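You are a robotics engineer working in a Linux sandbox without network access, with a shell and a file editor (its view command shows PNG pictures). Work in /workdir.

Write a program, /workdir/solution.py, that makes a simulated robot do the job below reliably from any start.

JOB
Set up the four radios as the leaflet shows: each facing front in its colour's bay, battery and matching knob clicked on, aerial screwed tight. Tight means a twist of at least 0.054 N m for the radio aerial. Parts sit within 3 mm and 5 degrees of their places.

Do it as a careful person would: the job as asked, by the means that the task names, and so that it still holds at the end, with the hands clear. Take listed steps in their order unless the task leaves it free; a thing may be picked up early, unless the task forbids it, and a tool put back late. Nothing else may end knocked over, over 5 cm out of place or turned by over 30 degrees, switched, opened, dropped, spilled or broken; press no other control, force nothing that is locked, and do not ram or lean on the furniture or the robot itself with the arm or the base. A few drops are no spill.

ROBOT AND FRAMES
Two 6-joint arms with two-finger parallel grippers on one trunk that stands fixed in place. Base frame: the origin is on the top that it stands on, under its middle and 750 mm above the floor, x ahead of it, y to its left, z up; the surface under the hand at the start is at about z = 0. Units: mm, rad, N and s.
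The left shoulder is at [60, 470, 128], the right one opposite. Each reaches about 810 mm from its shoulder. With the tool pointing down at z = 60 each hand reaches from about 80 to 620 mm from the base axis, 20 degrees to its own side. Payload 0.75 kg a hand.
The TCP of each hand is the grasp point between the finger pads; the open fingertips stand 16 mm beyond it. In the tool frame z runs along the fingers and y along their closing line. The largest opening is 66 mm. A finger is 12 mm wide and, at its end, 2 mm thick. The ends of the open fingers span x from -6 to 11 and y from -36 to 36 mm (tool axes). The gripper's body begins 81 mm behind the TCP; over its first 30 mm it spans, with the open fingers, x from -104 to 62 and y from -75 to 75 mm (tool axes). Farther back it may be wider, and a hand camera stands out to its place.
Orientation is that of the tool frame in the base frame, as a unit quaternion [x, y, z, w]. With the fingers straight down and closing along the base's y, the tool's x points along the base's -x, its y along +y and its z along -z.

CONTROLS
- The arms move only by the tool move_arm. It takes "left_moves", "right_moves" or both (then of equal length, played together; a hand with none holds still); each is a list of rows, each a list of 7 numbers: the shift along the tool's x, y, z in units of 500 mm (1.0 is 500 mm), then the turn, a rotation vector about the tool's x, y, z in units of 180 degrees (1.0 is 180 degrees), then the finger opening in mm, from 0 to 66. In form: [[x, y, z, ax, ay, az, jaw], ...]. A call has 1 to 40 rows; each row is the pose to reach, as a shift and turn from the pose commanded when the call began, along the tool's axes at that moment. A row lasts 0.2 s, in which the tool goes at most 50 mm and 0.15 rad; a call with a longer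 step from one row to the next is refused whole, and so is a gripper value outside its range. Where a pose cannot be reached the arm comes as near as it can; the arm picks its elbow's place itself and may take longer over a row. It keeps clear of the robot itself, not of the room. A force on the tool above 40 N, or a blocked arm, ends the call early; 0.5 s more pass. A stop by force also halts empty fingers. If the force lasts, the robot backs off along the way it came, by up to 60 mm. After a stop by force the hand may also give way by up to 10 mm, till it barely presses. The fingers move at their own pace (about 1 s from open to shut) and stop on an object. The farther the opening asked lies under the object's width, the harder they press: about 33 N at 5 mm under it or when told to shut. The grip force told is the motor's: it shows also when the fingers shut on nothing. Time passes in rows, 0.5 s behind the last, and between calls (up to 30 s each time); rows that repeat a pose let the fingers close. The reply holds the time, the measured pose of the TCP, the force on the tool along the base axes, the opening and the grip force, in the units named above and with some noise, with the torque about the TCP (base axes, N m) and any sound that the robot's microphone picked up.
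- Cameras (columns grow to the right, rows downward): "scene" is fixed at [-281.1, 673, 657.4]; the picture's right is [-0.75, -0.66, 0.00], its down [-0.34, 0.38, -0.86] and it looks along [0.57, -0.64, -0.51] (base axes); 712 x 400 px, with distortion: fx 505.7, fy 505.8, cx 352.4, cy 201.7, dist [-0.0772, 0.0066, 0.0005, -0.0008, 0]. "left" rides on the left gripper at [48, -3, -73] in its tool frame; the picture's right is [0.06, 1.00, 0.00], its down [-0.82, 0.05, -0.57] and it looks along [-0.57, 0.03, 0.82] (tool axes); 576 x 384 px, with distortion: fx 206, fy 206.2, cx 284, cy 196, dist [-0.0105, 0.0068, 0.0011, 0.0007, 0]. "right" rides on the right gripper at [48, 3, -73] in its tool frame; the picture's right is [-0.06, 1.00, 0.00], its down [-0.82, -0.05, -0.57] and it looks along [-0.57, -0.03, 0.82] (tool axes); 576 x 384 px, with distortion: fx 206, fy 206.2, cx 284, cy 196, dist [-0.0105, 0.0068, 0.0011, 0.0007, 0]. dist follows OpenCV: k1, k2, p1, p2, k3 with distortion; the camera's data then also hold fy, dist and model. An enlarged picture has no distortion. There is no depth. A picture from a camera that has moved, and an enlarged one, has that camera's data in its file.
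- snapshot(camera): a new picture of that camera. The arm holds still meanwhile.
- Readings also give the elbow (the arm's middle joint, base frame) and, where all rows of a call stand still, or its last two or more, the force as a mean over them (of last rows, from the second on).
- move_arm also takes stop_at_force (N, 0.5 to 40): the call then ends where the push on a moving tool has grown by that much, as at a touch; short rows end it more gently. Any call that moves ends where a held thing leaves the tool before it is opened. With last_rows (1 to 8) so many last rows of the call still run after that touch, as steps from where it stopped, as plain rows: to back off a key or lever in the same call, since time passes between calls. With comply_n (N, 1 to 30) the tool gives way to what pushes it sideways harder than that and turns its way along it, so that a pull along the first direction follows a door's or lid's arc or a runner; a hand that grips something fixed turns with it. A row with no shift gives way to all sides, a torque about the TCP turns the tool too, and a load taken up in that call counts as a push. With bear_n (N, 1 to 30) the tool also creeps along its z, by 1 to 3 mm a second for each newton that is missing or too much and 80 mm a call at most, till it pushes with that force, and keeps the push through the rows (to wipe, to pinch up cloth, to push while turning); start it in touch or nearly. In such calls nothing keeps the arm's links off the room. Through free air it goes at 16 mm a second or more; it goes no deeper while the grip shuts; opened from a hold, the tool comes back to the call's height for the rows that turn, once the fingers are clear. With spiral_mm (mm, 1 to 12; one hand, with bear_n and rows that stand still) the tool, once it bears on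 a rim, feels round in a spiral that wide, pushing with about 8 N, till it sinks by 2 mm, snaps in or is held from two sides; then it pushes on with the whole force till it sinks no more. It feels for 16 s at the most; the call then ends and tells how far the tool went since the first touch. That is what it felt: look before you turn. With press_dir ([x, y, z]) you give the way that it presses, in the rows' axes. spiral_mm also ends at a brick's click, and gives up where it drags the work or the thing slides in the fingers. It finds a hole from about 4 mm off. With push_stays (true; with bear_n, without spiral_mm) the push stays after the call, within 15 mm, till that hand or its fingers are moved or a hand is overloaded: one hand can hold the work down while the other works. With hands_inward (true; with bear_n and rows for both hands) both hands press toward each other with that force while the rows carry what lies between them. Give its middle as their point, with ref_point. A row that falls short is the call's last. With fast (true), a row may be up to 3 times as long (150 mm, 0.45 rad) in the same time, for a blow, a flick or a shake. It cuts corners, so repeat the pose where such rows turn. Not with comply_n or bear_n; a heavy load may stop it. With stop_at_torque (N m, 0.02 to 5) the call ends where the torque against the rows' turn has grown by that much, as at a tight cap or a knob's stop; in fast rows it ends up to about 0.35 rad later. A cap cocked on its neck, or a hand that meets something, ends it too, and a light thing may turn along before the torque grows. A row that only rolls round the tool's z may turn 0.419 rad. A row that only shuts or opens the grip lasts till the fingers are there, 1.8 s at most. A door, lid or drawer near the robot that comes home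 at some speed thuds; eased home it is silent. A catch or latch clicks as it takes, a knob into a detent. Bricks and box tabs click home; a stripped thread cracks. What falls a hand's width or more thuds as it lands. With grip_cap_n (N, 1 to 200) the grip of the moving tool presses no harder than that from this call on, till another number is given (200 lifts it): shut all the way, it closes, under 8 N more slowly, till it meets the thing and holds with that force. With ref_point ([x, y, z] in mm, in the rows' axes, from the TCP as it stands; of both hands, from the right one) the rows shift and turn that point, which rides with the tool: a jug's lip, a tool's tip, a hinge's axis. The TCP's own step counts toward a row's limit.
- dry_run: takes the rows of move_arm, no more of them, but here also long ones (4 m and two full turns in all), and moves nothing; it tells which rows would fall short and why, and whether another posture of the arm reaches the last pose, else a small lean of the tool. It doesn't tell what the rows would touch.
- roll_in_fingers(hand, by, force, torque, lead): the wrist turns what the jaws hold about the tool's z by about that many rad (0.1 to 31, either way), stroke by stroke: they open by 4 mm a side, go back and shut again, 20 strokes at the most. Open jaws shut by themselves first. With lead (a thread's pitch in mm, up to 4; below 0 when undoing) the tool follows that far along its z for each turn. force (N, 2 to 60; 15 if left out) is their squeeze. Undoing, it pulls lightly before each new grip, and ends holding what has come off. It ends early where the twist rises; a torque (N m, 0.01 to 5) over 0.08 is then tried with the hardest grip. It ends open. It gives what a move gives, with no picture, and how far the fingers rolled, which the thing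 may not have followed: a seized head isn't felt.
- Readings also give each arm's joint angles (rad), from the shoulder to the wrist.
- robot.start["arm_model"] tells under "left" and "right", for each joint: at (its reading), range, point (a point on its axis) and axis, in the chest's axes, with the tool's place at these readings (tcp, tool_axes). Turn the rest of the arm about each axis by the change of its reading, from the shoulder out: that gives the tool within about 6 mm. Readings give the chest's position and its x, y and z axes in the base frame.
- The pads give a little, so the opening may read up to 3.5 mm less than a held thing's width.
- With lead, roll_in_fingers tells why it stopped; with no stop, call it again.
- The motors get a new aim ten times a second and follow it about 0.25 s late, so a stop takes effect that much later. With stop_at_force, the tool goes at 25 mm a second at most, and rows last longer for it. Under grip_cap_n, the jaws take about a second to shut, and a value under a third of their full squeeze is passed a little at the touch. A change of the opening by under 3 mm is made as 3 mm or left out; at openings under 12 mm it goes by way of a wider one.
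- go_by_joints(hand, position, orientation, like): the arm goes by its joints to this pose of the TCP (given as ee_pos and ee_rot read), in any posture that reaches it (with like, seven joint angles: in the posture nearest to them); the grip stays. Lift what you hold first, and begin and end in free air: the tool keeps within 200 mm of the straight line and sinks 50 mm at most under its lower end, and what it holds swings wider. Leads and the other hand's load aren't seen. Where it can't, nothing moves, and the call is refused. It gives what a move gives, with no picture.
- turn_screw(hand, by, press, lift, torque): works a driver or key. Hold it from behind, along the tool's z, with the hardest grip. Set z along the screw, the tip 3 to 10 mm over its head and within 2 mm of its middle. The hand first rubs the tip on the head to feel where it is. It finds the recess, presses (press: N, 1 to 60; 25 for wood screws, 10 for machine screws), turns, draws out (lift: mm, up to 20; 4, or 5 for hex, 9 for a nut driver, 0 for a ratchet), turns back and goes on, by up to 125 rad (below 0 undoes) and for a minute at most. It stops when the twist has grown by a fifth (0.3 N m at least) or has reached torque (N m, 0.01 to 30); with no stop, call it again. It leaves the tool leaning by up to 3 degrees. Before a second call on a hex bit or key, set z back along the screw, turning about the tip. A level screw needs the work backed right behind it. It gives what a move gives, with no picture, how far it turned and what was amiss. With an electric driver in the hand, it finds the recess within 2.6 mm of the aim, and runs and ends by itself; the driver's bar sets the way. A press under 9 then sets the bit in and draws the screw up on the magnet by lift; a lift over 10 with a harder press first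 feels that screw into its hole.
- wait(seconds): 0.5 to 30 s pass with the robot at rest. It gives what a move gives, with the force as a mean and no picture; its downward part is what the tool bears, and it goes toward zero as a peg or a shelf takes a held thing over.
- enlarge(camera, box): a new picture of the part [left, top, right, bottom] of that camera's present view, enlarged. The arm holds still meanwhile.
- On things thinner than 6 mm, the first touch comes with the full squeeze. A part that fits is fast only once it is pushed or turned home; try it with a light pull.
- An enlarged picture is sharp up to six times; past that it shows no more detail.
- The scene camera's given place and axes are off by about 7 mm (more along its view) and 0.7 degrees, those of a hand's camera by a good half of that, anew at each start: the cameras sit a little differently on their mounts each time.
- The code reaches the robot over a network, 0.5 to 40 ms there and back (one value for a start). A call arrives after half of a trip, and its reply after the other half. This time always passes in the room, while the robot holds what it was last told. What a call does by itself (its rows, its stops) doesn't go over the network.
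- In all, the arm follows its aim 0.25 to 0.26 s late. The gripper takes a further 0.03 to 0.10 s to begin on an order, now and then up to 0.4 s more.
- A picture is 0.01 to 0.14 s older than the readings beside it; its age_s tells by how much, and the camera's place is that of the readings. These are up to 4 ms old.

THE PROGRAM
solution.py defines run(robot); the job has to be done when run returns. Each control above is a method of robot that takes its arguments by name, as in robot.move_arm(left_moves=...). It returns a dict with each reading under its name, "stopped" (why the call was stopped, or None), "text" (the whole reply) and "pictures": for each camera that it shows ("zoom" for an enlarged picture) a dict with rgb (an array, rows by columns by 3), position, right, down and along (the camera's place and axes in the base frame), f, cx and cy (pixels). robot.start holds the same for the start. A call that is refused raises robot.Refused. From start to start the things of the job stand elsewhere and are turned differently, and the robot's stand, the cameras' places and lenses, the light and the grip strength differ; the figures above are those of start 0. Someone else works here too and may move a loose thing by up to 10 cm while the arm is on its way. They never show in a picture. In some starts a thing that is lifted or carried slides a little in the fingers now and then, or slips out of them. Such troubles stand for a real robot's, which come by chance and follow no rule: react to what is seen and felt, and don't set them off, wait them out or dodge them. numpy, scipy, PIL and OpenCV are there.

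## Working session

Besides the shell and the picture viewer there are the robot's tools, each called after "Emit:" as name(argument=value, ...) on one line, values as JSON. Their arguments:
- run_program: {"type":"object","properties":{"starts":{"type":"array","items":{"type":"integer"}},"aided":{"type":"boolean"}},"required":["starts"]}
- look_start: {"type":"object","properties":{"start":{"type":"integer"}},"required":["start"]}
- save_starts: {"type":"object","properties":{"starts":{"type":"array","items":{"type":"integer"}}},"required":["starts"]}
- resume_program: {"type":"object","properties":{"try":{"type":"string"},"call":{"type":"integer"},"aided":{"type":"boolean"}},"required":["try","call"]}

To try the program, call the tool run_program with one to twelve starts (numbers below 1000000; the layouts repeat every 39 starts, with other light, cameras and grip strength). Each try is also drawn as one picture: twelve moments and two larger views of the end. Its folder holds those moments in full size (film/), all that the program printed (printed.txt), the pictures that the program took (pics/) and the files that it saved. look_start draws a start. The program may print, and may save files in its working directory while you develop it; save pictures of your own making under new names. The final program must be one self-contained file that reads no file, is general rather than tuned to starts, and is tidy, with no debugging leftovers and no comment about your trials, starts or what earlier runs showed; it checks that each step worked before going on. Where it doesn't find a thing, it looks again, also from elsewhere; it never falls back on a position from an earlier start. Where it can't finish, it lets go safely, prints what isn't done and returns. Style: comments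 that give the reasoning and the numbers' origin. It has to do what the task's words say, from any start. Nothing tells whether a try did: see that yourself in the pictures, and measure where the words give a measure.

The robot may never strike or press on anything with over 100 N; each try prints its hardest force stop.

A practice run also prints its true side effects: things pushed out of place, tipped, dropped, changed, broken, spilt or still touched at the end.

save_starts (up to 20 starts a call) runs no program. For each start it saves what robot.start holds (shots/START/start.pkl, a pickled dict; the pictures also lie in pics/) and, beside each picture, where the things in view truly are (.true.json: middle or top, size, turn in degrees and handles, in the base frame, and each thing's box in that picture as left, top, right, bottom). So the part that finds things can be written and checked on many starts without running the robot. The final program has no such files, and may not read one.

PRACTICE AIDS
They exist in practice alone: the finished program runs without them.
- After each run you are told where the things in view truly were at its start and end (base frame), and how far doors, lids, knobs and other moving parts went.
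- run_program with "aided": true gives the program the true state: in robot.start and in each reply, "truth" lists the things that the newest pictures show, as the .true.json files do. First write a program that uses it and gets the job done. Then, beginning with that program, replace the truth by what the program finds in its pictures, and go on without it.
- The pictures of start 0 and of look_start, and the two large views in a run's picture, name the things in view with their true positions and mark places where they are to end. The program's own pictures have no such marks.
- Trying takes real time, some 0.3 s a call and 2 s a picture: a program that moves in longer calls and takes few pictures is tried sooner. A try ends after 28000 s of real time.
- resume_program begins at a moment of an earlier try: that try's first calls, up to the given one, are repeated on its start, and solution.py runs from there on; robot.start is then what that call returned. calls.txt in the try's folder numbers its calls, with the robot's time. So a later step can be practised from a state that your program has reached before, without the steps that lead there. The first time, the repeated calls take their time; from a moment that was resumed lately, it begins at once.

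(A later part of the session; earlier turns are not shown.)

```bash
cd /workdir; sed -n 520,1022p src/e_job.py
```

```text
        depth = apply(inverse(arm.tool), part.T[:3, 3])[2]
        self.take_up(arm, part, grasp)
        # It is set back if little of it is left between the pads; into a holder only if it has not left that.
        if arm.tip()[2] > depth + (11 if buried else 6):
            self.set_down(arm, place, yaw_of(arm.tool))
            part.buried = buried
            return False
        return True

    @staticmethod
    def levelled(T):
        return upright(*T[:3, 3], yaw_of(T))

    def take_up(self, arm, part, grasp):
        """Lifts what the fingers have gripped, high enough to clear a holder, and makes sure that it is the
        part. The pads centre that between them and square it up, but leave it free along their faces."""
        start = arm.tool
        off = to_twist(inverse(start) @ part.T @ grasp) * (1, 0, 1, 0, 1, 0)
        arm.held, part.in_hand, part.buried = part, from_twist(off) @ inverse(grasp), 0.0
        self.move(arm, shift(z=HOLDER_HEIGHT + 9) @ start, 6)
        try:
            self.check_held(arm)
        except Lost:
            if arm.held is not None:
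                arm.land(start)
                self.hand_off(arm)
            raise
        part.tried.clear()

    @staticmethod
    def hand_off(arm):
        """From now on the held part counts as standing where it is."""
        part = arm.held
        part.T, part.in_hand, arm.held = arm.tool @ part.in_hand, None, None

    def withdraw(self, arm, top):
        arm.ease()
        arm.grip(min(66, max(arm.width + 14, 22)))
        self.move(arm, shift(z=top + 22 - apply(arm.tool, arm.tip())[2]) @ arm.tool, 10)
        arm.grip(66)

    def holding_at(self, arm, T, yaw=None):
        """The tool pose that puts the held part at T. A round part is turned to give the tool that yaw."""
        tool = T @ inverse(arm.held.in_hand)
        if yaw is not None:
            tool = T @ upright(0, 0, 0, yaw - yaw_of(tool)) @ inverse(arm.held.in_hand)
        return tool

    def set_down(self, arm, T, yaw=None):
        part = arm.held
        arm.land(self.holding_at(arm, T, yaw))
        self.hand_off(arm)
        self.withdraw(arm, part.T[2, 3] + part.shape.height)
        part.T = shift(*(part.middle - apply(T, part.shape.middle))[:2]) @ T

    def put_aside(self, arm, T):
        part, yaw = arm.held, None
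        if part.shape.is_round:
            yaw = yaw_of(T @ next(grasp for _, other, grasp in self.grasps(part, T, slack=SLACK) if other is arm))
        self.travel(arm, shift(z=22) @ self.holding_at(arm, T, yaw))
        self.check_held(arm)
        self.set_down(arm, T, yaw)

    # ---- parts that have fallen

    def holds(self, part, T, steep=False):
        """The ways to take a part that lies or leans at T, best first: across its level width, the
        fingers tilted along it. If steep, those from which it can be stood up, else laid down flat."""
        if not part.shape.is_round:
            axis = int(abs(T[2, 1]) < abs(T[2, 0]))
            lines = [(np.eye(3)[axis], GRIPS[part.name][axis])]
        elif abs(T[2, 2]) < 0.95:
            lines = [(unit(np.cross(Z, T[2, :3])), GRIPS[part.name])]
        else:
            lines = [(turn(Z * angle * DEG) @ X, GRIPS[part.name]) for angle in range(0, 180, 45)]
        if part.name == 'knob' and abs(T[2, 2]) < 0.3:      # one that has rolled against a wall has its ends free
            lines.append((Z, [(KNOB.middle, KNOB.height)]))
        loose, found = [other for other in self.parts if other.tint and other is not part], []
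        for (line, places), sign, tilt in itertools.product(lines, (1, -1), np.arange(-50, 51, 10) * DEG):
            across = sign * line
            along = turn(across * tilt) @ unit(T[2, :3] @ across * across - T[2, :3])
            if (-along[2] if steep else math.hypot(*along[:2])) < math.cos(51 * DEG):
                continue
            for (rank, (point, width)), depth in itertools.product(enumerate(places), (3, 7, 12)):
                grasp = pose(np.column_stack([np.cross(across, along), across, along]), point)
                grasp = grasp @ shift(-PAD_X, 0, depth - FINGERTIP)
                arms = [arm for arm in self.arms if arm.reaches(T @ grasp)]
                shut, ground = apply(T @ grasp, finger_points(width)), self.level_at(apply(T, point))[0]
                if not arms or (depth > 3 and shut[:, 2].min() < ground + 1):
                    continue
                # The fingers must not shut on a neighbour, nor the hand come down on the part itself.
                if self.room(shut, loose) < 3 or part.shape.distance(apply(grasp, HAND)).min() < 10:
                    continue
                for opening in (width + 7, min(width + 14, 66)):
                    gap = self.clearance(T @ grasp, opening, part, ground)
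                    # With the camera on the upper side, the part is seen better.
                    merit = min(gap, 10) + 0.25 * (depth + opening - width) + (T @ grasp)[2, 0] - 2 * rank
                    found += [Hold(arm, grasp, width, opening, gap, merit) for arm in arms]
        return sorted(found, key=lambda hold: -hold.merit)

    def usable(self, part, T, gap, steep=False):
        """Those holds, all different, that leave that gap, are allowed and were not tried before."""
        known = list(part.tried)
        for hold in self.holds(part, T, steep):
            if hold.gap > gap and not is_among(hold.arm, T @ hold.grasp, known, 0.1):
                known.append((hold.arm, T @ hold.grasp))
                if self.is_allowed(hold.arm, T @ hold.grasp, hold.opening):
                    yield hold

    def placing(self, part, hold, attitude):
        """Free places at which that hold can put the part down in that attitude."""
        for (x, y), yaw in itertools.product(self.free_spots(part, hold.arm)[:30], range(0, 360, 30)):
            T = upright(x, y, 0, yaw * DEG) @ attitude
            if apply(T @ hold.grasp, finger_points(hold.opening))[:, 2].min() < -2:
                return      # the fingers would meet the table first
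            if (hold.arm.reaches(T @ hold.grasp) and self.clearance(T @ hold.grasp, hold.opening, part) > 12
                    and self.room(apply(T, part.shape.corners), self.others(part)) > 12
                    and self.is_allowed(hold.arm, T @ hold.grasp, hold.opening)):
                yield T

    def plan_turn(self, part):
        """A hold and a goal for a fallen part. The hand can tilt by 40 degrees one way and 50 the other,
        just enough to stand it up; where it lies too cramped for that, it is first laid in the open."""
        for hold in itertools.islice(self.usable(part, part.T, 5, steep=True), 8):
            for T in self.placing(part, hold, np.eye(4)):
                return hold, T
        for hold in itertools.islice(self.usable(part, part.T, -3), 8):
            for flat in hold.flats(part.shape):
                elsewhere = (T for T in self.placing(part, hold, flat)
                             if np.linalg.norm(apply(T, part.shape.middle) - part.middle) > 30)
                for T in itertools.islice(elsewhere, 24):
                    if any(self.usable(part, T, 9, steep=True)):
                        return hold, T
        raise DeadEnd(f'the {part} lies where it cannot be taken')

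    def turn_up(self, part):
        """Stands a fallen part up, or lays it where that can be done."""
        hold, goal = self.plan_turn(part)
        arm = hold.arm
        part.tried.append((arm, part.T @ hold.grasp))
        self.approach(arm, part, shift(z=45) @ part.T @ hold.grasp @ shift(z=-15), hold.opening)
        view = self.zoom(arm, apply(part.T, part.shape.edges[:, :3]), 15)
        _, T = sweep([EdgeMap(view, part, self.parts, 1.0)], part, part.T, lattice(13.5, 1.5))
        sighting = Sighting(view, part, T, spread(1.5, 1.5, 2, 2), self.parts, (3, 2, 1.2, 0.8, 0.5))
        if sighting.support < 0.5:
            raise Lost(part)
        part.T = sighting.T
        T = part.T @ hold.grasp
        arm.grip(hold.opening)
        self.move(arm, shift(z=50) @ T, 10)
        if part.shape.is_round and apply(T, finger_points(0))[:, 2].min() < self.level_at(part.middle)[0] + 4:
            arm.land(T)     # the fingertips have to be on the ground to get below its middle
        else:
            arm.glide(T, touch=6)
        if arm.miss(T)[2] > -10:    # else a finger has come down on something
            arm.grip(0)
        if not hold.width - 6 < arm.width < hold.width + 3:
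            self.withdraw(arm, part.middle[2] + 30)
            raise Lost(part)
        self.take_up(arm, part, hold.grasp)
        self.travel(arm, shift(z=22) @ self.holding_at(arm, goal))
        self.check_held(arm)
        self.move(arm, shift(z=14) @ self.holding_at(arm, goal), 8)
        self.set_down(arm, goal)

    # ---- fitting

    def check_carrier(self, arm, part, carrier):
        """Measures the place where the part belongs."""
        if carrier is self.charger or not self.check_standing(arm, carrier):
            # A radio that the held battery hides is taken to be where its bay is.
            if not self.check_charger(arm, BAY_X[COLOURS.index(carrier.colour or part.colour)]):
                raise Lost(self.charger)
            carrier = self.charger
        self.settle(carrier)

    def settle(self, carrier):
        """What is fitted to a part goes where that part goes."""
        for part in self.parts:
            if part.home is carrier:
                part.T = self.seat_of(part, carrier)
                self.settle(part)

    def front_yaw(self, arm, carrier, tool_pose):
        """A tool yaw with the camera before the radio, as near to square as the wrist allows."""
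        yaws = [yaw_of(carrier.T) + angle * DEG for angle in (-90, -110, -70, -130, -50)]
        return next(yaw for yaw in yaws if abs(arm.roll_at(tool_pose(yaw))) < ROLL_LIMIT)

    def insert(self, arm, part, carrier):
        """Sets the held part into or onto its carrier, so far that it stands by itself."""
        fit, yaw = FITS[part.name], None
        if part.shape.is_round:
            yaw = self.front_yaw(arm, carrier, lambda yaw: self.holding_at(arm, self.seat_of(part, carrier), yaw))

        def over(height, back=0.0):
            return shift(z=height) @ self.holding_at(arm, self.seat_of(part, carrier) @ shift(y=back), yaw)

        def measure():
            self.check_held(arm)
            self.check_carrier(arm, part, carrier)

        def offset():
            x, y, z = apply(inverse(self.seat_of(part, carrier)) @ arm.tool, arm.tip())
            return math.hypot(x, y), z

        if part.name == 'battery':
            # It passes the tower with only 2 mm to spare, so it comes down a little behind its place.
            self.travel(arm, over(TOWER_TOP + 6, 6))
            measure()
            self.move(arm, over(fit.entry + 20, 4), 12)
        else:
            self.travel(arm, over(fit.entry + 20))
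        measure()
        entered = False
        for spiral in (2, 2, 3, 3, 4, 4):
            if not entered:
                arm.glide(over(fit.entry + 9))
                measure()
                arm.glide(over(fit.entry - 5), touch=5)
            # The arm meets the hole about every other time; from the rim it has to feel for it.
            if entered or offset()[1] > fit.entry - 2.2:
                arm.press(6, 0.6, spiral_mm=spiral)
            if offset()[1] > fit.sunk - 2.2:
                arm.press(6)
            if part.name in SNAP_FITS and arm.clicked:
                return
            measure()
            aside, height = offset()
            # A round part also sinks beside its 6 mm peg, or by tilting the radio with its rim.
            entered = aside < (5 if part.shape.is_round else 8) and height < max(fit.entry - 1.7, fit.sunk)
            if entered and height < fit.sunk:
                return
            if not entered:
                self.move(arm, shift(z=fit.entry + 17 - height) @ arm.tool, 8)
        raise Trouble(f'the {part} did not go into the {carrier}')

    def click_home(self, arm, part):
        """Presses a battery or knob home with the closed fingertips, in which a held one would slide.
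        Both snap in at 10 to 14 N."""
        top = apply(part.T, part.shape.height * Z)

        def on_top(yaw):
            return hand_down(top + FINGERTIP * Z, yaw) @ shift(x=-PAD_X)

        T = on_top(self.front_yaw(arm, part.home, on_top))
        arm.grip(0)
        self.travel(arm, shift(z=FITS[part.name].sunk + 12) @ T)
        arm.sounds.clear()
        for force in (22, 26, 30):
            arm.glide(shift(z=-1) @ T, touch=5)
            arm.push(T, force)
            is_gone = arm.miss(T)[2] > 5.5      # the fingertips have met nothing
            self.move(arm, shift(z=15) @ arm.tool, 10)
            if arm.clicked:
                return self.move(arm, shift(z=15) @ arm.tool, 10)
            if is_gone:
                part.home = None
                raise Lost(part)
        raise Trouble(f'the {part} did not click on the {part.home}')

    def centre_on(self, arm, part):
        """Puts the open fingers squarely around a standing aerial: off the wrist's axis it would be swung
        about and roll out of the narrow pads, and lower down the fingertips would meet the knob."""
        if not self.check_standing(arm, part):
            raise Lost(part)
        goal = shift(z=1) @ self.levelled(part.T) @ FITS['aerial'].grasp(yaw_of(arm.tool) - yaw_of(part.T))
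        for _ in range(4):
            miss = arm.miss(goal)
            if math.hypot(*miss[:2]) < 1.0 and abs(miss[2]) < 3.5:
                break
            arm.nudge(arm.leaned(goal))

    def screw(self, arm, part):
        """Stroke by stroke, until the twist stops the wrist and a fresh grip gets no farther."""
        stopped, level = False, arm.tool[2, 3]
        for _ in range(14):
            if FITS['aerial'].fills(arm.width):
                angle = arm.roll(ROLL_LIMIT - arm.q[5], 0.3 if part.turned < THREAD / 2 else 0.15,
                                 stop_at_torque=TIGHTEN)
                part.turned += angle
                before, stopped = stopped, 'torque' in (arm.reply['stopped'] or '') and FITS['aerial'].fills(arm.width)
                if before and stopped and angle < 0.5:
                    break
            arm.ease()
            arm.grip(22)        # 4 mm a side: the fingertips pass between the aerial and the knob
            if arm.q[5] > ROLL_LIMIT - 1:
                if arm.tool[2, 3] < level - 3.5:
                    self.move(arm, shift(z=level - arm.tool[2, 3]) @ arm.tool)
                arm.roll(-ROLL_LIMIT - arm.q[5])
            self.centre_on(arm, part)
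            arm.grip(0)
        else:
            raise Trouble(f'the aerial of the {part.home} does not get tight')
        if part.turned < THREAD - math.pi:
            raise Trouble(f'the aerial of the {part.home} jams in its thread')

    def fit_on(self, arm, part, carrier):
        arm.sounds.clear()
        self.insert(arm, part, carrier)
        if part.name in SNAP_FITS:
            # A battery let go half way would lean and jam. The pads hold to about 20 N.
            yaw = yaw_of(arm.tool) if part.shape.is_round else None
            arm.push(self.holding_at(arm, self.seat_of(part, carrier), yaw), 20)
        top = apply(arm.tool @ part.in_hand, part.shape.height * Z)[2]
        self.hand_off(arm)
        part.home = carrier
        self.settle(carrier)
        if part.name == 'aerial':
            self.screw(arm, part)
        self.withdraw(arm, top)
        part.is_done = arm.clicked if part.name in SNAP_FITS else self.check_standing(arm, part)
        if part.name == 'aerial' and 'pop' in arm.sounds:       # the fingers have brushed the knob off
            for other in self.parts:
                other.is_done &= not (other.name == 'knob' and other.home is carrier)

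    def secure(self, part):
        """Makes a part fast that is on its carrier already, after making sure that it is there."""
        arm = min(self.arms, key=lambda arm: arm.stretch(hand_down(part.middle, 0)) - 60 * (arm is self.active))

        def holding(yaw):
            return self.levelled(part.T) @ FITS[part.name].grasp(yaw - yaw_of(part.T))

        yaw = self.front_yaw(arm, part if part.name == 'radio' else part.home, holding)
        self.approach(arm, part, shift(z=60) @ holding(yaw), 66)
        self.check_carrier(arm, part, part.home)
        # A battery, grey against the table, hardly shows behind the tower: the fingertips feel for it.
        if part.name != 'battery' and not self.check_standing(arm, part):
            part.home = None
            raise Lost(part)
        if part.name == 'aerial':
            arm.grip(22)
            self.move(arm, shift(z=9) @ holding(yaw), 10)
            self.centre_on(arm, part)
            arm.grip(0)
            self.screw(arm, part)
            self.withdraw(arm, part.T[2, 3] + AERIAL.height)
        elif part.name != 'radio':
            self.click_home(arm, part)
        part.is_done = True

    # ---- planning

    def others(self, part):
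        return [thing for thing in self.parts + self.fixtures if thing is not part]

    def free_spots(self, part, arm=None):
        """Places on the table with room around the part, those best for that arm, or for both, first."""
        spots = []
        for x, y in itertools.product(range(100, 401, 15), range(-315, 316, 15)):
            room = self.room([(x, y, 5)], self.others(part)) - (12 if part.shape.is_round else 35)
            far = max(one.stretch(shift(x, y) @ FITS[part.name].grasp(0)) for one in ([arm] if arm else self.arms))
            # One arm is asked about for a tilted hand, which needs more room from the robot's body.
            cramped = max(0, 210 - np.linalg.norm(self.from_body(arm, np.array([x, y, 0])))) if arm else 0
            if room > 8:
                spots.append((min(room, 60) - 0.3 * max(0, far - (420 if arm else 540)) - 0.7 * cramped, x, y))
        return [(x, y) for _, x, y in sorted(spots, reverse=True)]

    def plan(self, part, seat):
        """Arm, grasp and goal for the part's next move: its seat if one arm can carry it there, else a
        place on the table from which one can."""
        for slack in (0.0, SLACK):
            ways = self.grasps(part, part.T, seat, slack)
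            if ways:
                return *ways[0][1:], seat
            for x, y in self.free_spots(part)[:40]:
                best = None
                for yaw in (0,) if part.shape.is_round else range(0, 360, 45):
                    spot = upright(x, y, 0, yaw * DEG)
                    there, on = self.grasps(part, part.T, spot, slack - 5), self.grasps(part, spot, seat, slack - 5)
                    if there and on and on[0][0] > -3 and (best is None or there[0][0] + on[0][0] > best[0]):
                        best = there[0][0] + on[0][0], *there[0][1:], spot
                if best:
                    return best[1:]
        raise DeadEnd(f'the {part} is out of reach')

    def effort(self, part, carrier):
        """How far the nearer arm has to stretch to bring the part to that carrier."""
        tools = [T @ FITS[part.name].grasp(0) for T in (part.T, self.seat_of(part, carrier))]
        far = min(max(arm.stretch(tool) for tool in tools) for arm in self.arms)
        return far ** 2 * (1 if far < STRETCH - 2 else 4)

    def advance(self, part, carrier):
        """Makes the next move that the part needs."""
        if part.home is not None:
            return self.secure(part)
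        if tilt_of(part.T) > LEANS or not self.grasps(part, part.T, slack=SLACK):
            return self.turn_up(part)
        seat = self.seat_of(part, carrier)
        arm, grasp, goal = self.plan(part, seat)
        if self.pick(arm, part, grasp):
            if goal is seat:
                self.fit_on(arm, part, carrier)
            else:
                self.put_aside(arm, goal)

    def free_hand(self):
        """After a mishap: sets down what the hand still holds, or opens it, and takes it up."""
        arm = self.active
        if arm.held is not None:
            part = arm.held
            self.rise(arm)
            self.check_held(arm, least=0)
            hold = Hold(arm, inverse(part.in_hand), arm.width, arm.width + 14)
            ways = [np.eye(4)] + hold.flats(part.shape)
            goal = next((T for attitude in ways for T in self.placing(part, hold, attitude)), None)
            if goal is None:
                raise Trouble(f'there is no room to put the {part} down')
            self.travel(arm, shift(z=14) @ self.holding_at(arm, goal))
            self.set_down(arm, goal)
        else:
            self.withdraw(arm, arm.tool[2, 3] + 15)

    def install(self, part, carrier):
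        """Goes on until the part is fast in its place. After a mishap the hand is freed first, and what
        is lost is looked for."""
        mishaps, lost, busy = [], None, False
        part.tried.clear()
        for _ in range(16):
            try:
                if lost is self.charger:
                    self.find_charger()
                    lost = None
                if busy:
                    self.free_hand()
                    busy = False
                if lost is not None and lost.home is None:
                    self.find(lost)
                lost = None
                self.advance(part, carrier)
                if part.is_done:
                    return
            except (Trouble, self.robot.Refused) as mishap:
                mishaps.append(str(mishap))
                lost, busy = getattr(mishap, 'part', lost), True
                if len(mishaps) > 5 or isinstance(mishap, DeadEnd):
                    break
        self.free_hand()
        raise Trouble('; '.join([f'the {part} could not be fitted', *dict.fromkeys(mishaps)]))

    def attempt(self, part, carrier):
        """One part that cannot be fitted is no reason to leave the rest, as long as the hand is free."""
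        try:
            self.install(part, carrier)
        except Trouble as trouble:
            print(trouble)
            if self.active.held is not None:
                raise

    def pairs(self, name, in_order):
        """The parts of this kind that are still to be done, each with its carrier. If in_order, a radio
        that lacks an earlier part waits for it, since the later ones would be in the fingers' way."""
        kind = [part for part in self.parts if part.name == name]
        loose = [part for part in kind if part.home is None]
        earlier = list(FITS).index(name) - 1 if in_order else 0
        bare = [part for part in self.parts
                if part.name == 'radio' and part.is_done and all(other.home is not part for other in kind)
                and sum(other.home is part and other.is_done for other in self.parts) >= earlier]
        if name == 'radio':
            pairs = [(part, self.charger) for part in loose]
        elif name == 'knob':
            pairs = [(part, radio) for part in loose for radio in bare if radio.colour == part.colour]
        else:
            count = min(len(loose), len(bare))
            pairs = min((list(zip(some, order)) for some in itertools.combinations(loose, count)
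                         for order in itertools.permutations(bare, count)),
                        key=lambda pairs: sum(self.effort(*pair) for pair in pairs))
        return pairs + [(part, part.home) for part in kind if part.home is not None and not part.is_done]

    def work(self):
        for arm in self.arms:
            self.rest(arm)
        for arm in self.arms:
            self.survey_board(arm, self.survey_charger(arm))
        # What was hidden or hemmed in the first time round may be free the second, its neighbours being gone.
        for in_order in (True, False):
            for part in self.missing():
                try:
                    self.find(part)
                    self.parts.append(part)
                except Trouble as trouble:
                    print(trouble)
            for name in FITS:
                for part, carrier in self.pairs(name, in_order):
                    self.attempt(part, carrier)

    def run(self):
        try:
            self.work()
        except (Trouble, self.robot.Refused) as trouble:
            print(trouble)
        try:
            if self.active is not None:
                self.rest(self.active)
        except (Trouble, self.robot.Refused) as trouble:
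            print(trouble)
        done = {(part.name, part.colour or part.home.colour) for part in self.parts if part.is_done}
        left = [f'{colour} radio' + ('' if name == 'radio' else f"'s {name}")
                for name in FITS for colour in COLOURS if (name, colour) not in done]
        print('Not done: ' + ', '.join(left) if left else 'All four radios are set up.')


def run(robot):
    Job(robot).run()
```

```bash
cd /workdir; cat dev/it3.py; echo ------; cat dev/s3.py; echo -----; cat dev/hook.py; echo ----; cat dev/ed.py
```

```text
from ic import *
for k,(name,job,part,V,mid,t,m0) in enumerate(all_cases()):
    if k%2!=int(sys.argv[1]) or part.name not in sys.argv[2]: continue
    m,T=identify(V,part,mid,job.level_at(mid)[0],job.parts,lambda T:apply(T,np.concatenate(part.shape.hulls))[:,2].min()>-5 and job.is_free(part,T,-3))
    if T is None: T=np.eye(4)
    print('T' if t else 'F',name,part.name,'%.2f'%m,(apply(T,part.shape.middle)-(t['centre'] if t else mid)).round(),'tilt %.0f'%(tilt_of(T)/DEG),t and t['tilt'],flush=True)
------
from s2 import *
m,T=identify(V,part,part.middle,9,job.parts,possible)
H=[f for f in job.fixtures if f.name=='holders']
for O in (job.parts,job.parts+H):
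    S=[Sighting(view, part, T, spread(0.5, 0.5, 0.5, 0.5), O, (1.5, 1, 0.7)) for view in V]
    print([(round(s.support,2),s.count) for s in S],fit_pose(V,part,T,O)[0])
for s in S:
    (points, normal), view = part.shape.telltale, s.view
    pixels = view.pixels(apply(s.T, points));light = view.sample(view.image, pixels[None]).max(2)
    print(unit(apply(inverse(T), view.T[:3, 3]) - points.mean(0)) @ normal,np.quantile(light, 0.06)/np.median(light))
t=time.time();print(identify(V,part,part.middle,9,job.parts+H,possible)[0],time.time()-t)
-----

# ---- DEV HOOK
import sys, pickle as _pk, traceback as _tb
np.set_printoptions(suppress=True,linewidth=200,precision=1)
_LOG=open('log.txt','w')
def L(*a): _LOG.write(f'[{len(REC.log)}] '+' '.join(str(x) for x in a)+'\n');_LOG.flush()
class _Rec:
    def __init__(s,robot): s._r=robot;s.start=robot.start;s.Refused=robot.Refused;s.log=[]
    def __getattr__(s,n):
        f=getattr(s._r,n)
        def g(**k):
            STATES[len(s.log)]=_state()
            r=f(**k);s.log.append((n,k,r))
            odd=[l for l in r.get('text','').split('\n') if n not in('snapshot','enlarge','dry_run') and not l.startswith(('left_','right_','chest','time_s','left joints','right joints','stops so'))]
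            if odd: L('  !!',n,odd)
            return r
        return g
SEEN={};NOTES=[];STATES={};JOB=None
def _state():
    if JOB is None: return None
    P=JOB.parts;ix=lambda p:P.index(p) if p in P else None
    return _pk.dumps(dict(arms=[{k:(ix(v) if k=='held' else v) for k,v in a.__dict__.items() if k not in('robot','chain','reply','mount_misfit')} for a in JOB.arms],
      parts=[{k:(ix(v) if k=='home' else v) for k,v in p.__dict__.items() if k not in('shape','tried')} for p in P],active=None if JOB.active is None else JOB.arms.index(JOB.active)))
_SH=lambda n:globals()[n.upper()]
def restore(robot,run_name,call):
    global REC,JOB
    st,states=_pk.load(open(f'/workdir/runs/{run_name}/states.pkl','rb'));S=_pk.loads(states[call])
    REC=_Rec(robot);REC.start=st;REC.log=[('none',{},{})]*call;JOB=Job(REC);JOB.working=1
    JOB.parts=[Part(p['name'],_SH(p['name'])) for p in S['parts']]
    for p,d in zip(JOB.parts,S['parts']):
        p.__dict__.update(d);p.home=None if d['home'] is None else JOB.parts[d['home']]
    JOB.charger=JOB.parts[0];JOB.fixtures+=[Part('holders',SOCKETS,T=b.T) for b in JOB.parts if b.name=='board']
    for p in JOB.parts: p.is_done=p.is_done or (p.home is not None and 'is_done' not in S['parts'][0])
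    for a,d in zip(JOB.arms,S['arms']):
        a.__dict__.update(d);a.held=None if d['held'] is None else JOB.parts[d['held']]
    JOB.active=None if S['active'] is None else JOB.arms[S['active']]
    return JOB
def part_named(n): return [p for p in JOB.parts if str(p)==n][0]
def _save():
    _pk.dump((REC.start,REC.log,NOTES),open('rec.pkl','wb'));_pk.dump((REC.start,STATES),open('states.pkl','wb'))
def _tw(T): v=to_twist(T);return np.r_[v[:3],v[3:]/DEG]
def _wrap(cls,name,after):
    f=getattr(cls,name)
    def g(s,*a,**k):
        r=f(s,*a,**k);after(s,r,*a,**k);return r
    setattr(cls,name,g)
def _v(s,r,arm,pic): s.idx=len(REC.log)-1
_wrap(View,'__init__',_v)
def _s(s,r,view,part,guess,doubt,others=(),*a,**k):
    if hasattr(JOB,'working') and not sys._getframe(2).f_code.co_name=='<genexpr>':
        NOTES.append(dict(idx=view.idx,side=view.arm.side,cal=view.arm.cal.copy(),white=view.arm.white,q=view.q,width=view.width,name=part.name,colour=part.colour,buried=part.buried,T=s.T,guess=guess,doubt=doubt,support=s.support,held=part.in_hand is not None,
          others=[(o.name,o.colour,o.T.copy(),None if o.in_hand is None else o.in_hand.copy()) for o in others if o is not part]))
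        L('    sight',len(NOTES)-1,part,'held' if part.in_hand is not None else '',f'sup {s.support:.2f} n {s.count}','d',_tw(inverse(view.tool@part.in_hand if part.in_hand is not None else part.T)@s.T) if part.T is not None else '')
_wrap(Sighting,'__init__',_s)
_wrap(Arm,'glide',lambda s,r,goal,*a,**k:L('    glide',s.miss(goal)[:3],s.miss(goal)[3:]/DEG,s.force))
_wrap(Arm,'press',lambda s,r,d,*a,**k:L('     press',d,k,'tip',apply(s.tool,s.tip()),'F',s.force,'w',s.width,'t',s.reply['time_s']))
_wrap(Arm,'roll',lambda s,r,a,*b,**k:L('     roll',round(a,2),'->',round(r,2),'F',s.force,'Tq',s.reply[s.side+'_wrist_torque'][2],'w',s.width,'g',s.reply[s.side+'_grasp_force']) if a>0 else 0)
_push=Arm.push
def _p(s,g,*b):
    i=len(REC.log);_push(s,g,*b);F=np.array([r[s.side+'_wrist_force'] for _,_,r in REC.log[i:]])
    L('     push',s.miss(g)[:3],s.miss(g)[3:]/DEG,'steps',len(F),'Fmax %.0f lat %.0f'%(F[:,2].max(),np.hypot(F[:,0],F[:,1]).max()),'F',s.force,s.clicked)
Arm.push=_p
_wrap(Job,'pick',lambda s,r,arm,part,*a:L('  picked',r,arm.side,part,'w',arm.width,None if part.in_hand is None else part.in_hand[:3,3]))
_wrap(Job,'survey_board',lambda s,r,arm,*a:L('survey',arm.side,arm.cal[:6]/DEG,arm.cal[6:9],arm.cal[9:12]/DEG,arm.cal[12:15],[(str(p),p.T[:2,3],round(yaw_of(p.T)/DEG)) for p in s.parts]))
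def _co(s,r,arm,part,carrier):
    if part.in_hand is not None: L('   rel',_tw(inverse(s.seat_of(part,carrier))@arm.tool@part.in_hand)[:5])
_wrap(Job,'check_carrier',_co)
_wrap(Job,'centre_on',lambda s,r,arm,part:L('     centred',apply(inverse(arm.tool),apply(part.T,20*Z))))
_wrap(Job,'find',lambda s,r,part:L('  FOUND AGAIN',part,part.middle,'tilt %.0f yaw %.0f'%(tilt_of(part.T)/DEG,yaw_of(part.T)/DEG),'buried',part.buried))
_wrap(Job,'plan_turn',lambda s,r,part:L('  TURN',part,r[0].arm.side,'merit %.1f'%r[0].merit,'open',r[0].opening,'pick z',(part.T@r[0].grasp)[:3,2]*10,'x up %.2f'%(part.T@r[0].grasp)[2,0],'goal',r[1][:3,3],'tilt %.0f'%(tilt_of(r[1])/DEG),'z',(r[1]@r[0].grasp)[:3,2]*10))
_id=identify
def identify(*a):
    JOB.__dict__.pop('working',0);r=_id(*a);JOB.working=1;L('  IDENT',len(a[0]),'views merit %.2f'%r[0],*(() if r[1] is None else (apply(r[1],a[1].shape.middle),'tilt %.0f'%(tilt_of(r[1])/DEG))));return r
_ti=Trouble.__init__
def _tinit(s,*a): Exception.__init__(s,*a);L('  MISHAP',a[0],sys._getframe(1).f_code.co_name,sys._getframe(2).f_code.co_name)
Trouble.__init__=_tinit
_wrap(Arm,'land',lambda s,r,goal:L('     landed',s.miss(goal)[:3],s.miss(goal)[3:]/DEG,'F',s.force))
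_wrap(Arm,'may_go',lambda s,r,goal,o:0 if r else L('     not allowed',goal[:3,3],goal[:3,2]*10))
_inst=Job.install
def _install(s,part,carrier,*a):
    s.working=1;L('install',part,carrier);_inst(s,part,carrier,*a);L('  done',part,_tw(inverse(s.seat_of(part,carrier))@part.T))
Job.install=_install
def run(robot):
    global REC,JOB
    REC=_Rec(robot);JOB=Job(REC)
    try: JOB.run()
    except Exception: L(_tb.format_exc());print(_tb.format_exc().strip().split('\n')[-1])
    finally: _save()
def experiment(run_name,call):
    def deco(f):
        def run(robot):
            job=restore(robot,run_name,call)
            try: f(job,job.active)
            except Exception: L(_tb.format_exc());print(_tb.format_exc().strip().split('\n')[-1])
            finally: _save()
        globals()['run']=run
    return deco
_wrap(Job,'approach',lambda s,r,arm,part,T,o:L('    approach jaw',arm.jaw,'lift %.0f'%(arm.tool[2,3]-T[2,3])) if arm.jaw<66 or arm.tool[2,3]-T[2,3]>12 else 0)
----
class Ed:
    def __init__(s,f): s.f='/workdir/'+f;s.s=open(s.f).read()
    def __enter__(s): return s
    def __exit__(s,t,*a):
        if t is None: open(s.f,'w').write(s.s)
    def rep(s,a,b,n=1):
        assert s.s.count(a)==n,(s.s.count(a),a)
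        s.s=s.s.replace(a,b)
    def span(s,a,b,new):
        i=s.s.index(a);j=s.s.index(b,i) if b else len(s.s);s.s=s.s[:i]+new+s.s[j:]
```

```bash
cd /workdir; cat src/a_base.py src/c_shapes.py
```

```text
"""Sets up four radios in their charger: radios, batteries, knobs, aerials, in the leaflet's order.

The arms' readings are off by degrees and the fits leave about a millimetre of room, so everything
rests on the hand cameras: models of the parts are fitted to the edges in the pictures, first to
calibrate each arm, then from close by before every grasp and every insertion.
Units are mm, rad and N unless a name or comment says degrees. Poses are 4 x 4 matrices.
"""
import itertools
import math
import re

import cv2
import numpy as np
from scipy.optimize import least_squares, nnls
from scipy.spatial.transform import Rotation

DEG = math.pi / 180
X, Y, Z = np.eye(3)


class Trouble(Exception):
    """A step did not work; the text says which."""


class DeadEnd(Trouble):
    """Trying again at once would change nothing."""


class Lost(Trouble):
    """A part is not where it was thought to be."""

    def __init__(self, part, where='where it was'):
        super().__init__(f'the {part} is not {where}')
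        self.part = part


# ---------------------------------------------------------------- poses

def pose(rotation=None, position=(0, 0, 0)):
    T = np.eye(4)
    T[:3, 3] = position
    if rotation is not None:
        T[:3, :3] = rotation
    return T


def turn(vector):
    return cv2.Rodrigues(np.asarray(vector, float))[0]


def shift(x=0.0, y=0.0, z=0.0):
    return pose(None, (x, y, z))


def upright(x, y, z, yaw):
    return pose(turn(Z * yaw), (x, y, z))


def inverse(T):
    return pose(T[:3, :3].T, -T[:3, :3].T @ T[:3, 3])


def apply(T, points):
    return np.asarray(points, float) @ T[:3, :3].T + T[:3, 3]


def from_twist(v):
    return pose(turn(v[3:]), v[:3])


def to_twist(T):
    return np.r_[T[:3, 3], Rotation.from_matrix(T[:3, :3]).as_rotvec()]


def yaw_of(T):
    return math.atan2(T[1, 0], T[0, 0])


def tilt_of(T):
    return math.acos(min(1.0, T[2, 2]))


def unit(v):
    return v / np.maximum(np.linalg.norm(v, axis=-1, keepdims=True), 1e-9)


def wrap(angle):
    return (angle + math.pi) % (2 * math.pi) - math.pi


def lattice(radius, step, first=X, second=Y):
    line = np.arange(-radius, radius + 0.01, step)
    return np.array([a * first + b * second for a in line for b in line])


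def axes_pose(axes, position):
    """Pose from three rounded axes, made orthonormal again."""
    u, _, v = np.linalg.svd(np.transpose(axes))
    return pose(u @ v, position)


def camera_pose(picture):
    return axes_pose([picture['right'], picture['down'], picture['along']], picture['position'])


def hand_down(position, yaw):
    """Tool pose with the fingers straight down and the camera on the side that yaw points to."""
    return pose(turn(Z * yaw) @ np.diag([1.0, -1.0, -1.0]), position)


# ---------------------------------------------------------------- the parts' shapes

class Shape:
    """A part in its own frame (origin under its middle, front toward -y): solids, which hide things
    and must not be hit, and short pieces of edge, which are looked for in pictures."""

    def __init__(self, tint=None, is_round=False, spacing=2.5):
        self.tint, self.is_round, self.spacing = tint, is_round, spacing
        self.boxes, self.rods = [], []
        self.edges = np.zeros((0, 14))      # centre, direction, the two faces' normals, rounding, side
        self.hulls = []                     # each solid's corners
        self.telltale = None

    def add_edge(self, centres, direction, normal1, normal2, rounding, side=0):
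        count = len(centres)
        columns = [np.broadcast_to(v, (count, 3)) for v in (centres, direction, normal1, normal2)]
        columns += [np.broadcast_to(v, count) for v in (rounding, side)]
        self.edges = np.r_[self.edges, np.column_stack(columns)]

    def steps(self, start, end):
        return np.linspace(start, end, max(3, int(np.linalg.norm(np.subtract(end, start)) / self.spacing)))

    def box(self, low, high, rounding, open_end=0):
        """open_end -1 or 1: the bottom or top runs into another solid and shows no edge."""
        low, high = np.array(low, float), np.array(high, float)
        self.boxes.append((low, high, rounding))
        self.hulls.append(np.array(list(itertools.product(*zip(low, high)))))
        middle, half = (low + high) / 2, (high - low) / 2 - rounding
        for a, b, c in ((X, Y, Z), (Y, Z, X), (Z, X, Y)):
            for n1, n2 in itertools.product((b, -b), (c, -c)):
                if open_end == 0 or (n1 + n2)[2] != open_end:
                    corner, along = middle + (n1 + n2) * half, a * (half - 1)
                    self.add_edge(self.steps(corner - along, corner + along), a, n1, n2, rounding)
        return self

    def rod(self, x, y, heights, radii, rounding, rims):
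        """An upright, slightly tapered cylinder; rims tells which of bottom (-1) and top (1) show."""
        self.rods.append((np.array([x, y]), heights, radii, rounding))
        self.hulls.append(np.array([(x, y, z) + turn(Z * angle * DEG) @ X * radius
                                    for z, radius in zip(heights, radii) for angle in range(0, 360, 45)]))
        angles = np.linspace(0, 2 * math.pi, int(5 * max(radii)), endpoint=False)
        out = np.c_[np.cos(angles), np.sin(angles), 0 * angles]
        for end, z, radius in zip((-1, 1), heights, radii):
            if end in rims:
                self.add_edge((x, y, z - end * rounding) + out * (radius - rounding), np.cross(Z, out),
                              out, end * Z, rounding)
        axis = self.steps((x, y, heights[0] + rounding + 0.5), (x, y, heights[1] - rounding - 0.5))
        for side in (-1, 1):
            self.add_edge(axis, Z, 0 * Z, 0 * Z, np.interp(axis[:, 2], heights, radii), side)
        return self

    def mark(self, left, right, front, back, z):
        """A rectangle on a top face: a label, or the rim of a hole."""
        corners = np.array([(left, front, z), (right, front, z), (right, back, z), (left, back, z)], float)
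        for a, b in zip(corners, np.roll(corners, -1, 0)):
            along = unit(b - a)
            self.add_edge(self.steps(a + along, b - along), along, Z, Z, 0.0)
        return self

    def dark_patch(self, middle, first, second):
        """A patch with something dark in it, which tells that face from the opposite one."""
        self.telltale = middle + lattice(1, 0.1, first, second), unit(np.cross(first, second))
        return self

    def outline(self, eye):
        """The edges as seen from eye: points, directions, outward normals, and which are silhouette.
        A rounded edge shows where the line of sight grazes it, or along its middle between two lit faces."""
        centre, along, n1, n2 = (self.edges[:, k:k + 3] for k in (0, 3, 6, 9))
        radius, side = self.edges[:, 12], self.edges[:, 13]
        sight = eye - centre
        sight -= along * np.sum(sight * along, 1)[:, None]
        lit1, lit2 = np.sum(sight * n1, 1) > radius, np.sum(sight * n2, 1) > radius
        aside = np.cross(along, unit(sight))
        aside *= np.where(side != 0, side, np.sign(np.sum(aside * (n1 + n2), 1)))[:, None]
        near = np.minimum(radius / np.maximum(np.linalg.norm(sight, axis=1), 1e-6), 1)[:, None]
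        silhouette = ~(lit1 & lit2)
        out = np.where(silhouette[:, None], near * unit(sight) + np.sqrt(1 - near ** 2) * aside, unit(n1 + n2))
        seen = lit1 | lit2 | ((side != 0) & (near[:, 0] < 0.8))
        return (centre + radius[:, None] * out)[seen], along[seen], out[seen], silhouette[seen]

    def hides(self, points, eye, margin=0.0):
        """Which lines from points to eye pass through the solids, grown by margin."""
        way = eye - points
        way = np.where(np.abs(way) < 1e-9, 1e-9, way)
        first, hidden = 0.3 / np.linalg.norm(way, axis=1), np.zeros(len(points), bool)
        for low, high, rounding in self.boxes:
            inset = 0.6 + 0.3 * rounding - margin
            a, b = (low + inset - points) / way, (high - inset - points) / way
            hidden |= np.maximum(np.minimum(a, b).max(1), first) < np.minimum(np.maximum(a, b).min(1), 1)
        for centre, heights, radii, rounding in self.rods:
            inset = 0.6 + 0.3 * rounding - margin
            off, flat = points[:, :2] - centre, np.sum(way[:, :2] ** 2, 1)
            middle = -np.sum(off * way[:, :2], 1) / flat
            half = np.sqrt(np.maximum(middle ** 2 - (np.sum(off ** 2, 1) - (min(radii) - inset) ** 2) / flat, 0))
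            a, b = ((z - points[:, 2]) / way[:, 2] for z in (heights[0] + inset, heights[1] - inset))
            enter = np.maximum.reduce([middle - half, np.minimum(a, b), first])
            hidden |= enter < np.minimum(np.minimum(middle + half, np.maximum(a, b)), 1)
        return hidden

    def distance(self, points):
        """From each point to the nearest solid."""
        gaps = [np.maximum(low - points, points - high) for low, high, _ in self.boxes]
        gaps += [np.c_[np.linalg.norm(points[:, :2] - centre, axis=1) - max(radii),
                       np.maximum(heights[0] - points[:, 2], points[:, 2] - heights[1])]
                 for centre, heights, radii, _ in self.rods]
        return np.min([np.linalg.norm(np.maximum(g, 0), axis=1) + np.minimum(g.max(1), 0) for g in gaps], 0)

    @property
    def corners(self):
        return np.concatenate(self.hulls)

    @property
    def height(self):
        return self.corners[:, 2].max()

    @property
    def middle(self):
        return self.height / 2 * Z

    def resting(self, R):
        """The pose, turned by R, with its middle over the origin and its lowest corner at height 0."""
        T = pose(R, -R @ self.middle)
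        return shift(z=-apply(T, self.corners)[:, 2].min()) @ T


# All sizes were measured by fitting these shapes to enlarged pictures of the parts.
COLOURS = ('red', 'yellow', 'green', 'blue')    # the labels, from left to right as on the leaflet
BAY_X = (-117.0, -39.0, 39.0, 117.0)
BAY_Y, BAY_FLOOR, CHARGER_TOP, LABEL_Y = 14.0, 12.0, 34.0, -31.0
BOARD_TOP = 9.0
TOWER_TOP, TOWER_Y, SLEEVE_TOP = 98.0, -9.0, 42.0
STUD, SHAFT = (-12.8, TOWER_Y), (13.2, TOWER_Y)     # for the aerial and the knob
STUD_TOP, SHAFT_TOP = 104.5, 106.5

CHARGER = Shape(spacing=4.0).box((-160, -50, 0), (160, 50, CHARGER_TOP), 0.0, open_end=-1)
for x_bay in BAY_X:
    CHARGER.mark(x_bay - 26, x_bay + 26, LABEL_Y - 11, LABEL_Y + 11, CHARGER_TOP + 0.2)

RADIO = (Shape().box((-28, -20, 0), (28, 20, SLEEVE_TOP), 0.7)
         .box((-24, -19.8, SLEEVE_TOP - 4), (24, 1.7, TOWER_TOP), 2.0, open_end=-1)
         .rod(*STUD, (TOWER_TOP, STUD_TOP), (3, 3), 0.6, rims=(1,))
         .rod(*SHAFT, (TOWER_TOP, SHAFT_TOP), (3, 3), 0.6, rims=(1,)))
BATTERY = (Shape('grey').box((-26, -8.5, 35.5), (26, 8.5, 92), 1.8)
           .box((-24, -8.5, 0), (24, 5, 38.5), 1.0, open_end=1)
           .dark_patch((0, 8.5, 66), 13 * Z, 17 * X))       # the lettering on its back
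KNOB = (Shape(is_round=True, spacing=1.5).rod(0, 0, (0, 17), (8.5, 8.0), 0.8, rims=(-1, 1))
        .dark_patch((0, 0, 0), 4.5 * Y, 4.5 * X))           # the hole for the shaft
AERIAL = (Shape('black', is_round=True, spacing=1.5).rod(0, 0, (0, 30), (7, 7), 0.5, rims=(-1,))
          .rod(0, 0, (36, 62), (5.4, 4.8), 1.9, rims=(1,)))
BOARD = Shape().box((-120, -110, 0), (120, 110, BOARD_TOP), 1.5)
# On a board, each battery's holder lies so from an aerial's ring; the battery's contacts face the rings.
RING_X, RING_Y, HOLDER_HEIGHT = (-89.0, 31.0), -72.0, 13.5
HOLDERS = (('aerial', AERIAL, (0.0, 0.0)), ('battery', BATTERY, (29.0, 74.0)))
SOCKETS = Shape()
for x_ring in RING_X:
    SOCKETS.rod(x_ring, RING_Y, (0, BOARD_TOP + HOLDER_HEIGHT), (12, 12), 0.0, rims=())
    SOCKETS.box((x_ring, RING_Y + 61, 0), (x_ring + 58, RING_Y + 84, BOARD_TOP + HOLDER_HEIGHT), 0.0)
# What the hands have to keep away from besides: the feet of the arms and of the mast, the mast, which
# leans back by 19 degrees, and the leaflet, which leans away by 30 from where the work area ends.
TABLE = np.array([(-50, -490), (435, 490)])
MAST = Shape(spacing=100).rod(0, 0, (0, 600), (25, 25), 0.0, rims=())
FEET = Shape().rod(0, 0, (0, 105), (50, 50), 0.0, rims=())
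for y_foot in (-470, 470):
    FEET.rod(60, y_foot, (0, 12), (104, 104), 0.0, rims=()).rod(60, y_foot, (0, 160), (68, 68), 0.0, rims=())
LEAFLET = Shape(spacing=100).box((0, -500, 0), (100, 500, 280), 0.0)


class Part:
    """A thing in the room. While it is held, in_hand is its pose in the tool frame."""

    def __init__(self, name, shape, colour=None, T=None):
        self.name, self.shape, self.colour, self.T = name, shape, colour, T
        self.tint = colour or shape.tint
        self.in_hand = None
        self.buried = 0.0       # so much of its foot is hidden in a holder
        self.home = None        # once it is fitted: the part that carries it
        self.turned = 0.0       # an aerial's way down its thread
        self.tried = []         # arms and tool poses with which it could not be taken where it is
        self.is_done = False

    @property
    def middle(self):
        return apply(self.T, self.shape.middle)

    def __str__(self):
        return f'{self.colour} {self.name}' if self.colour else self.name
```

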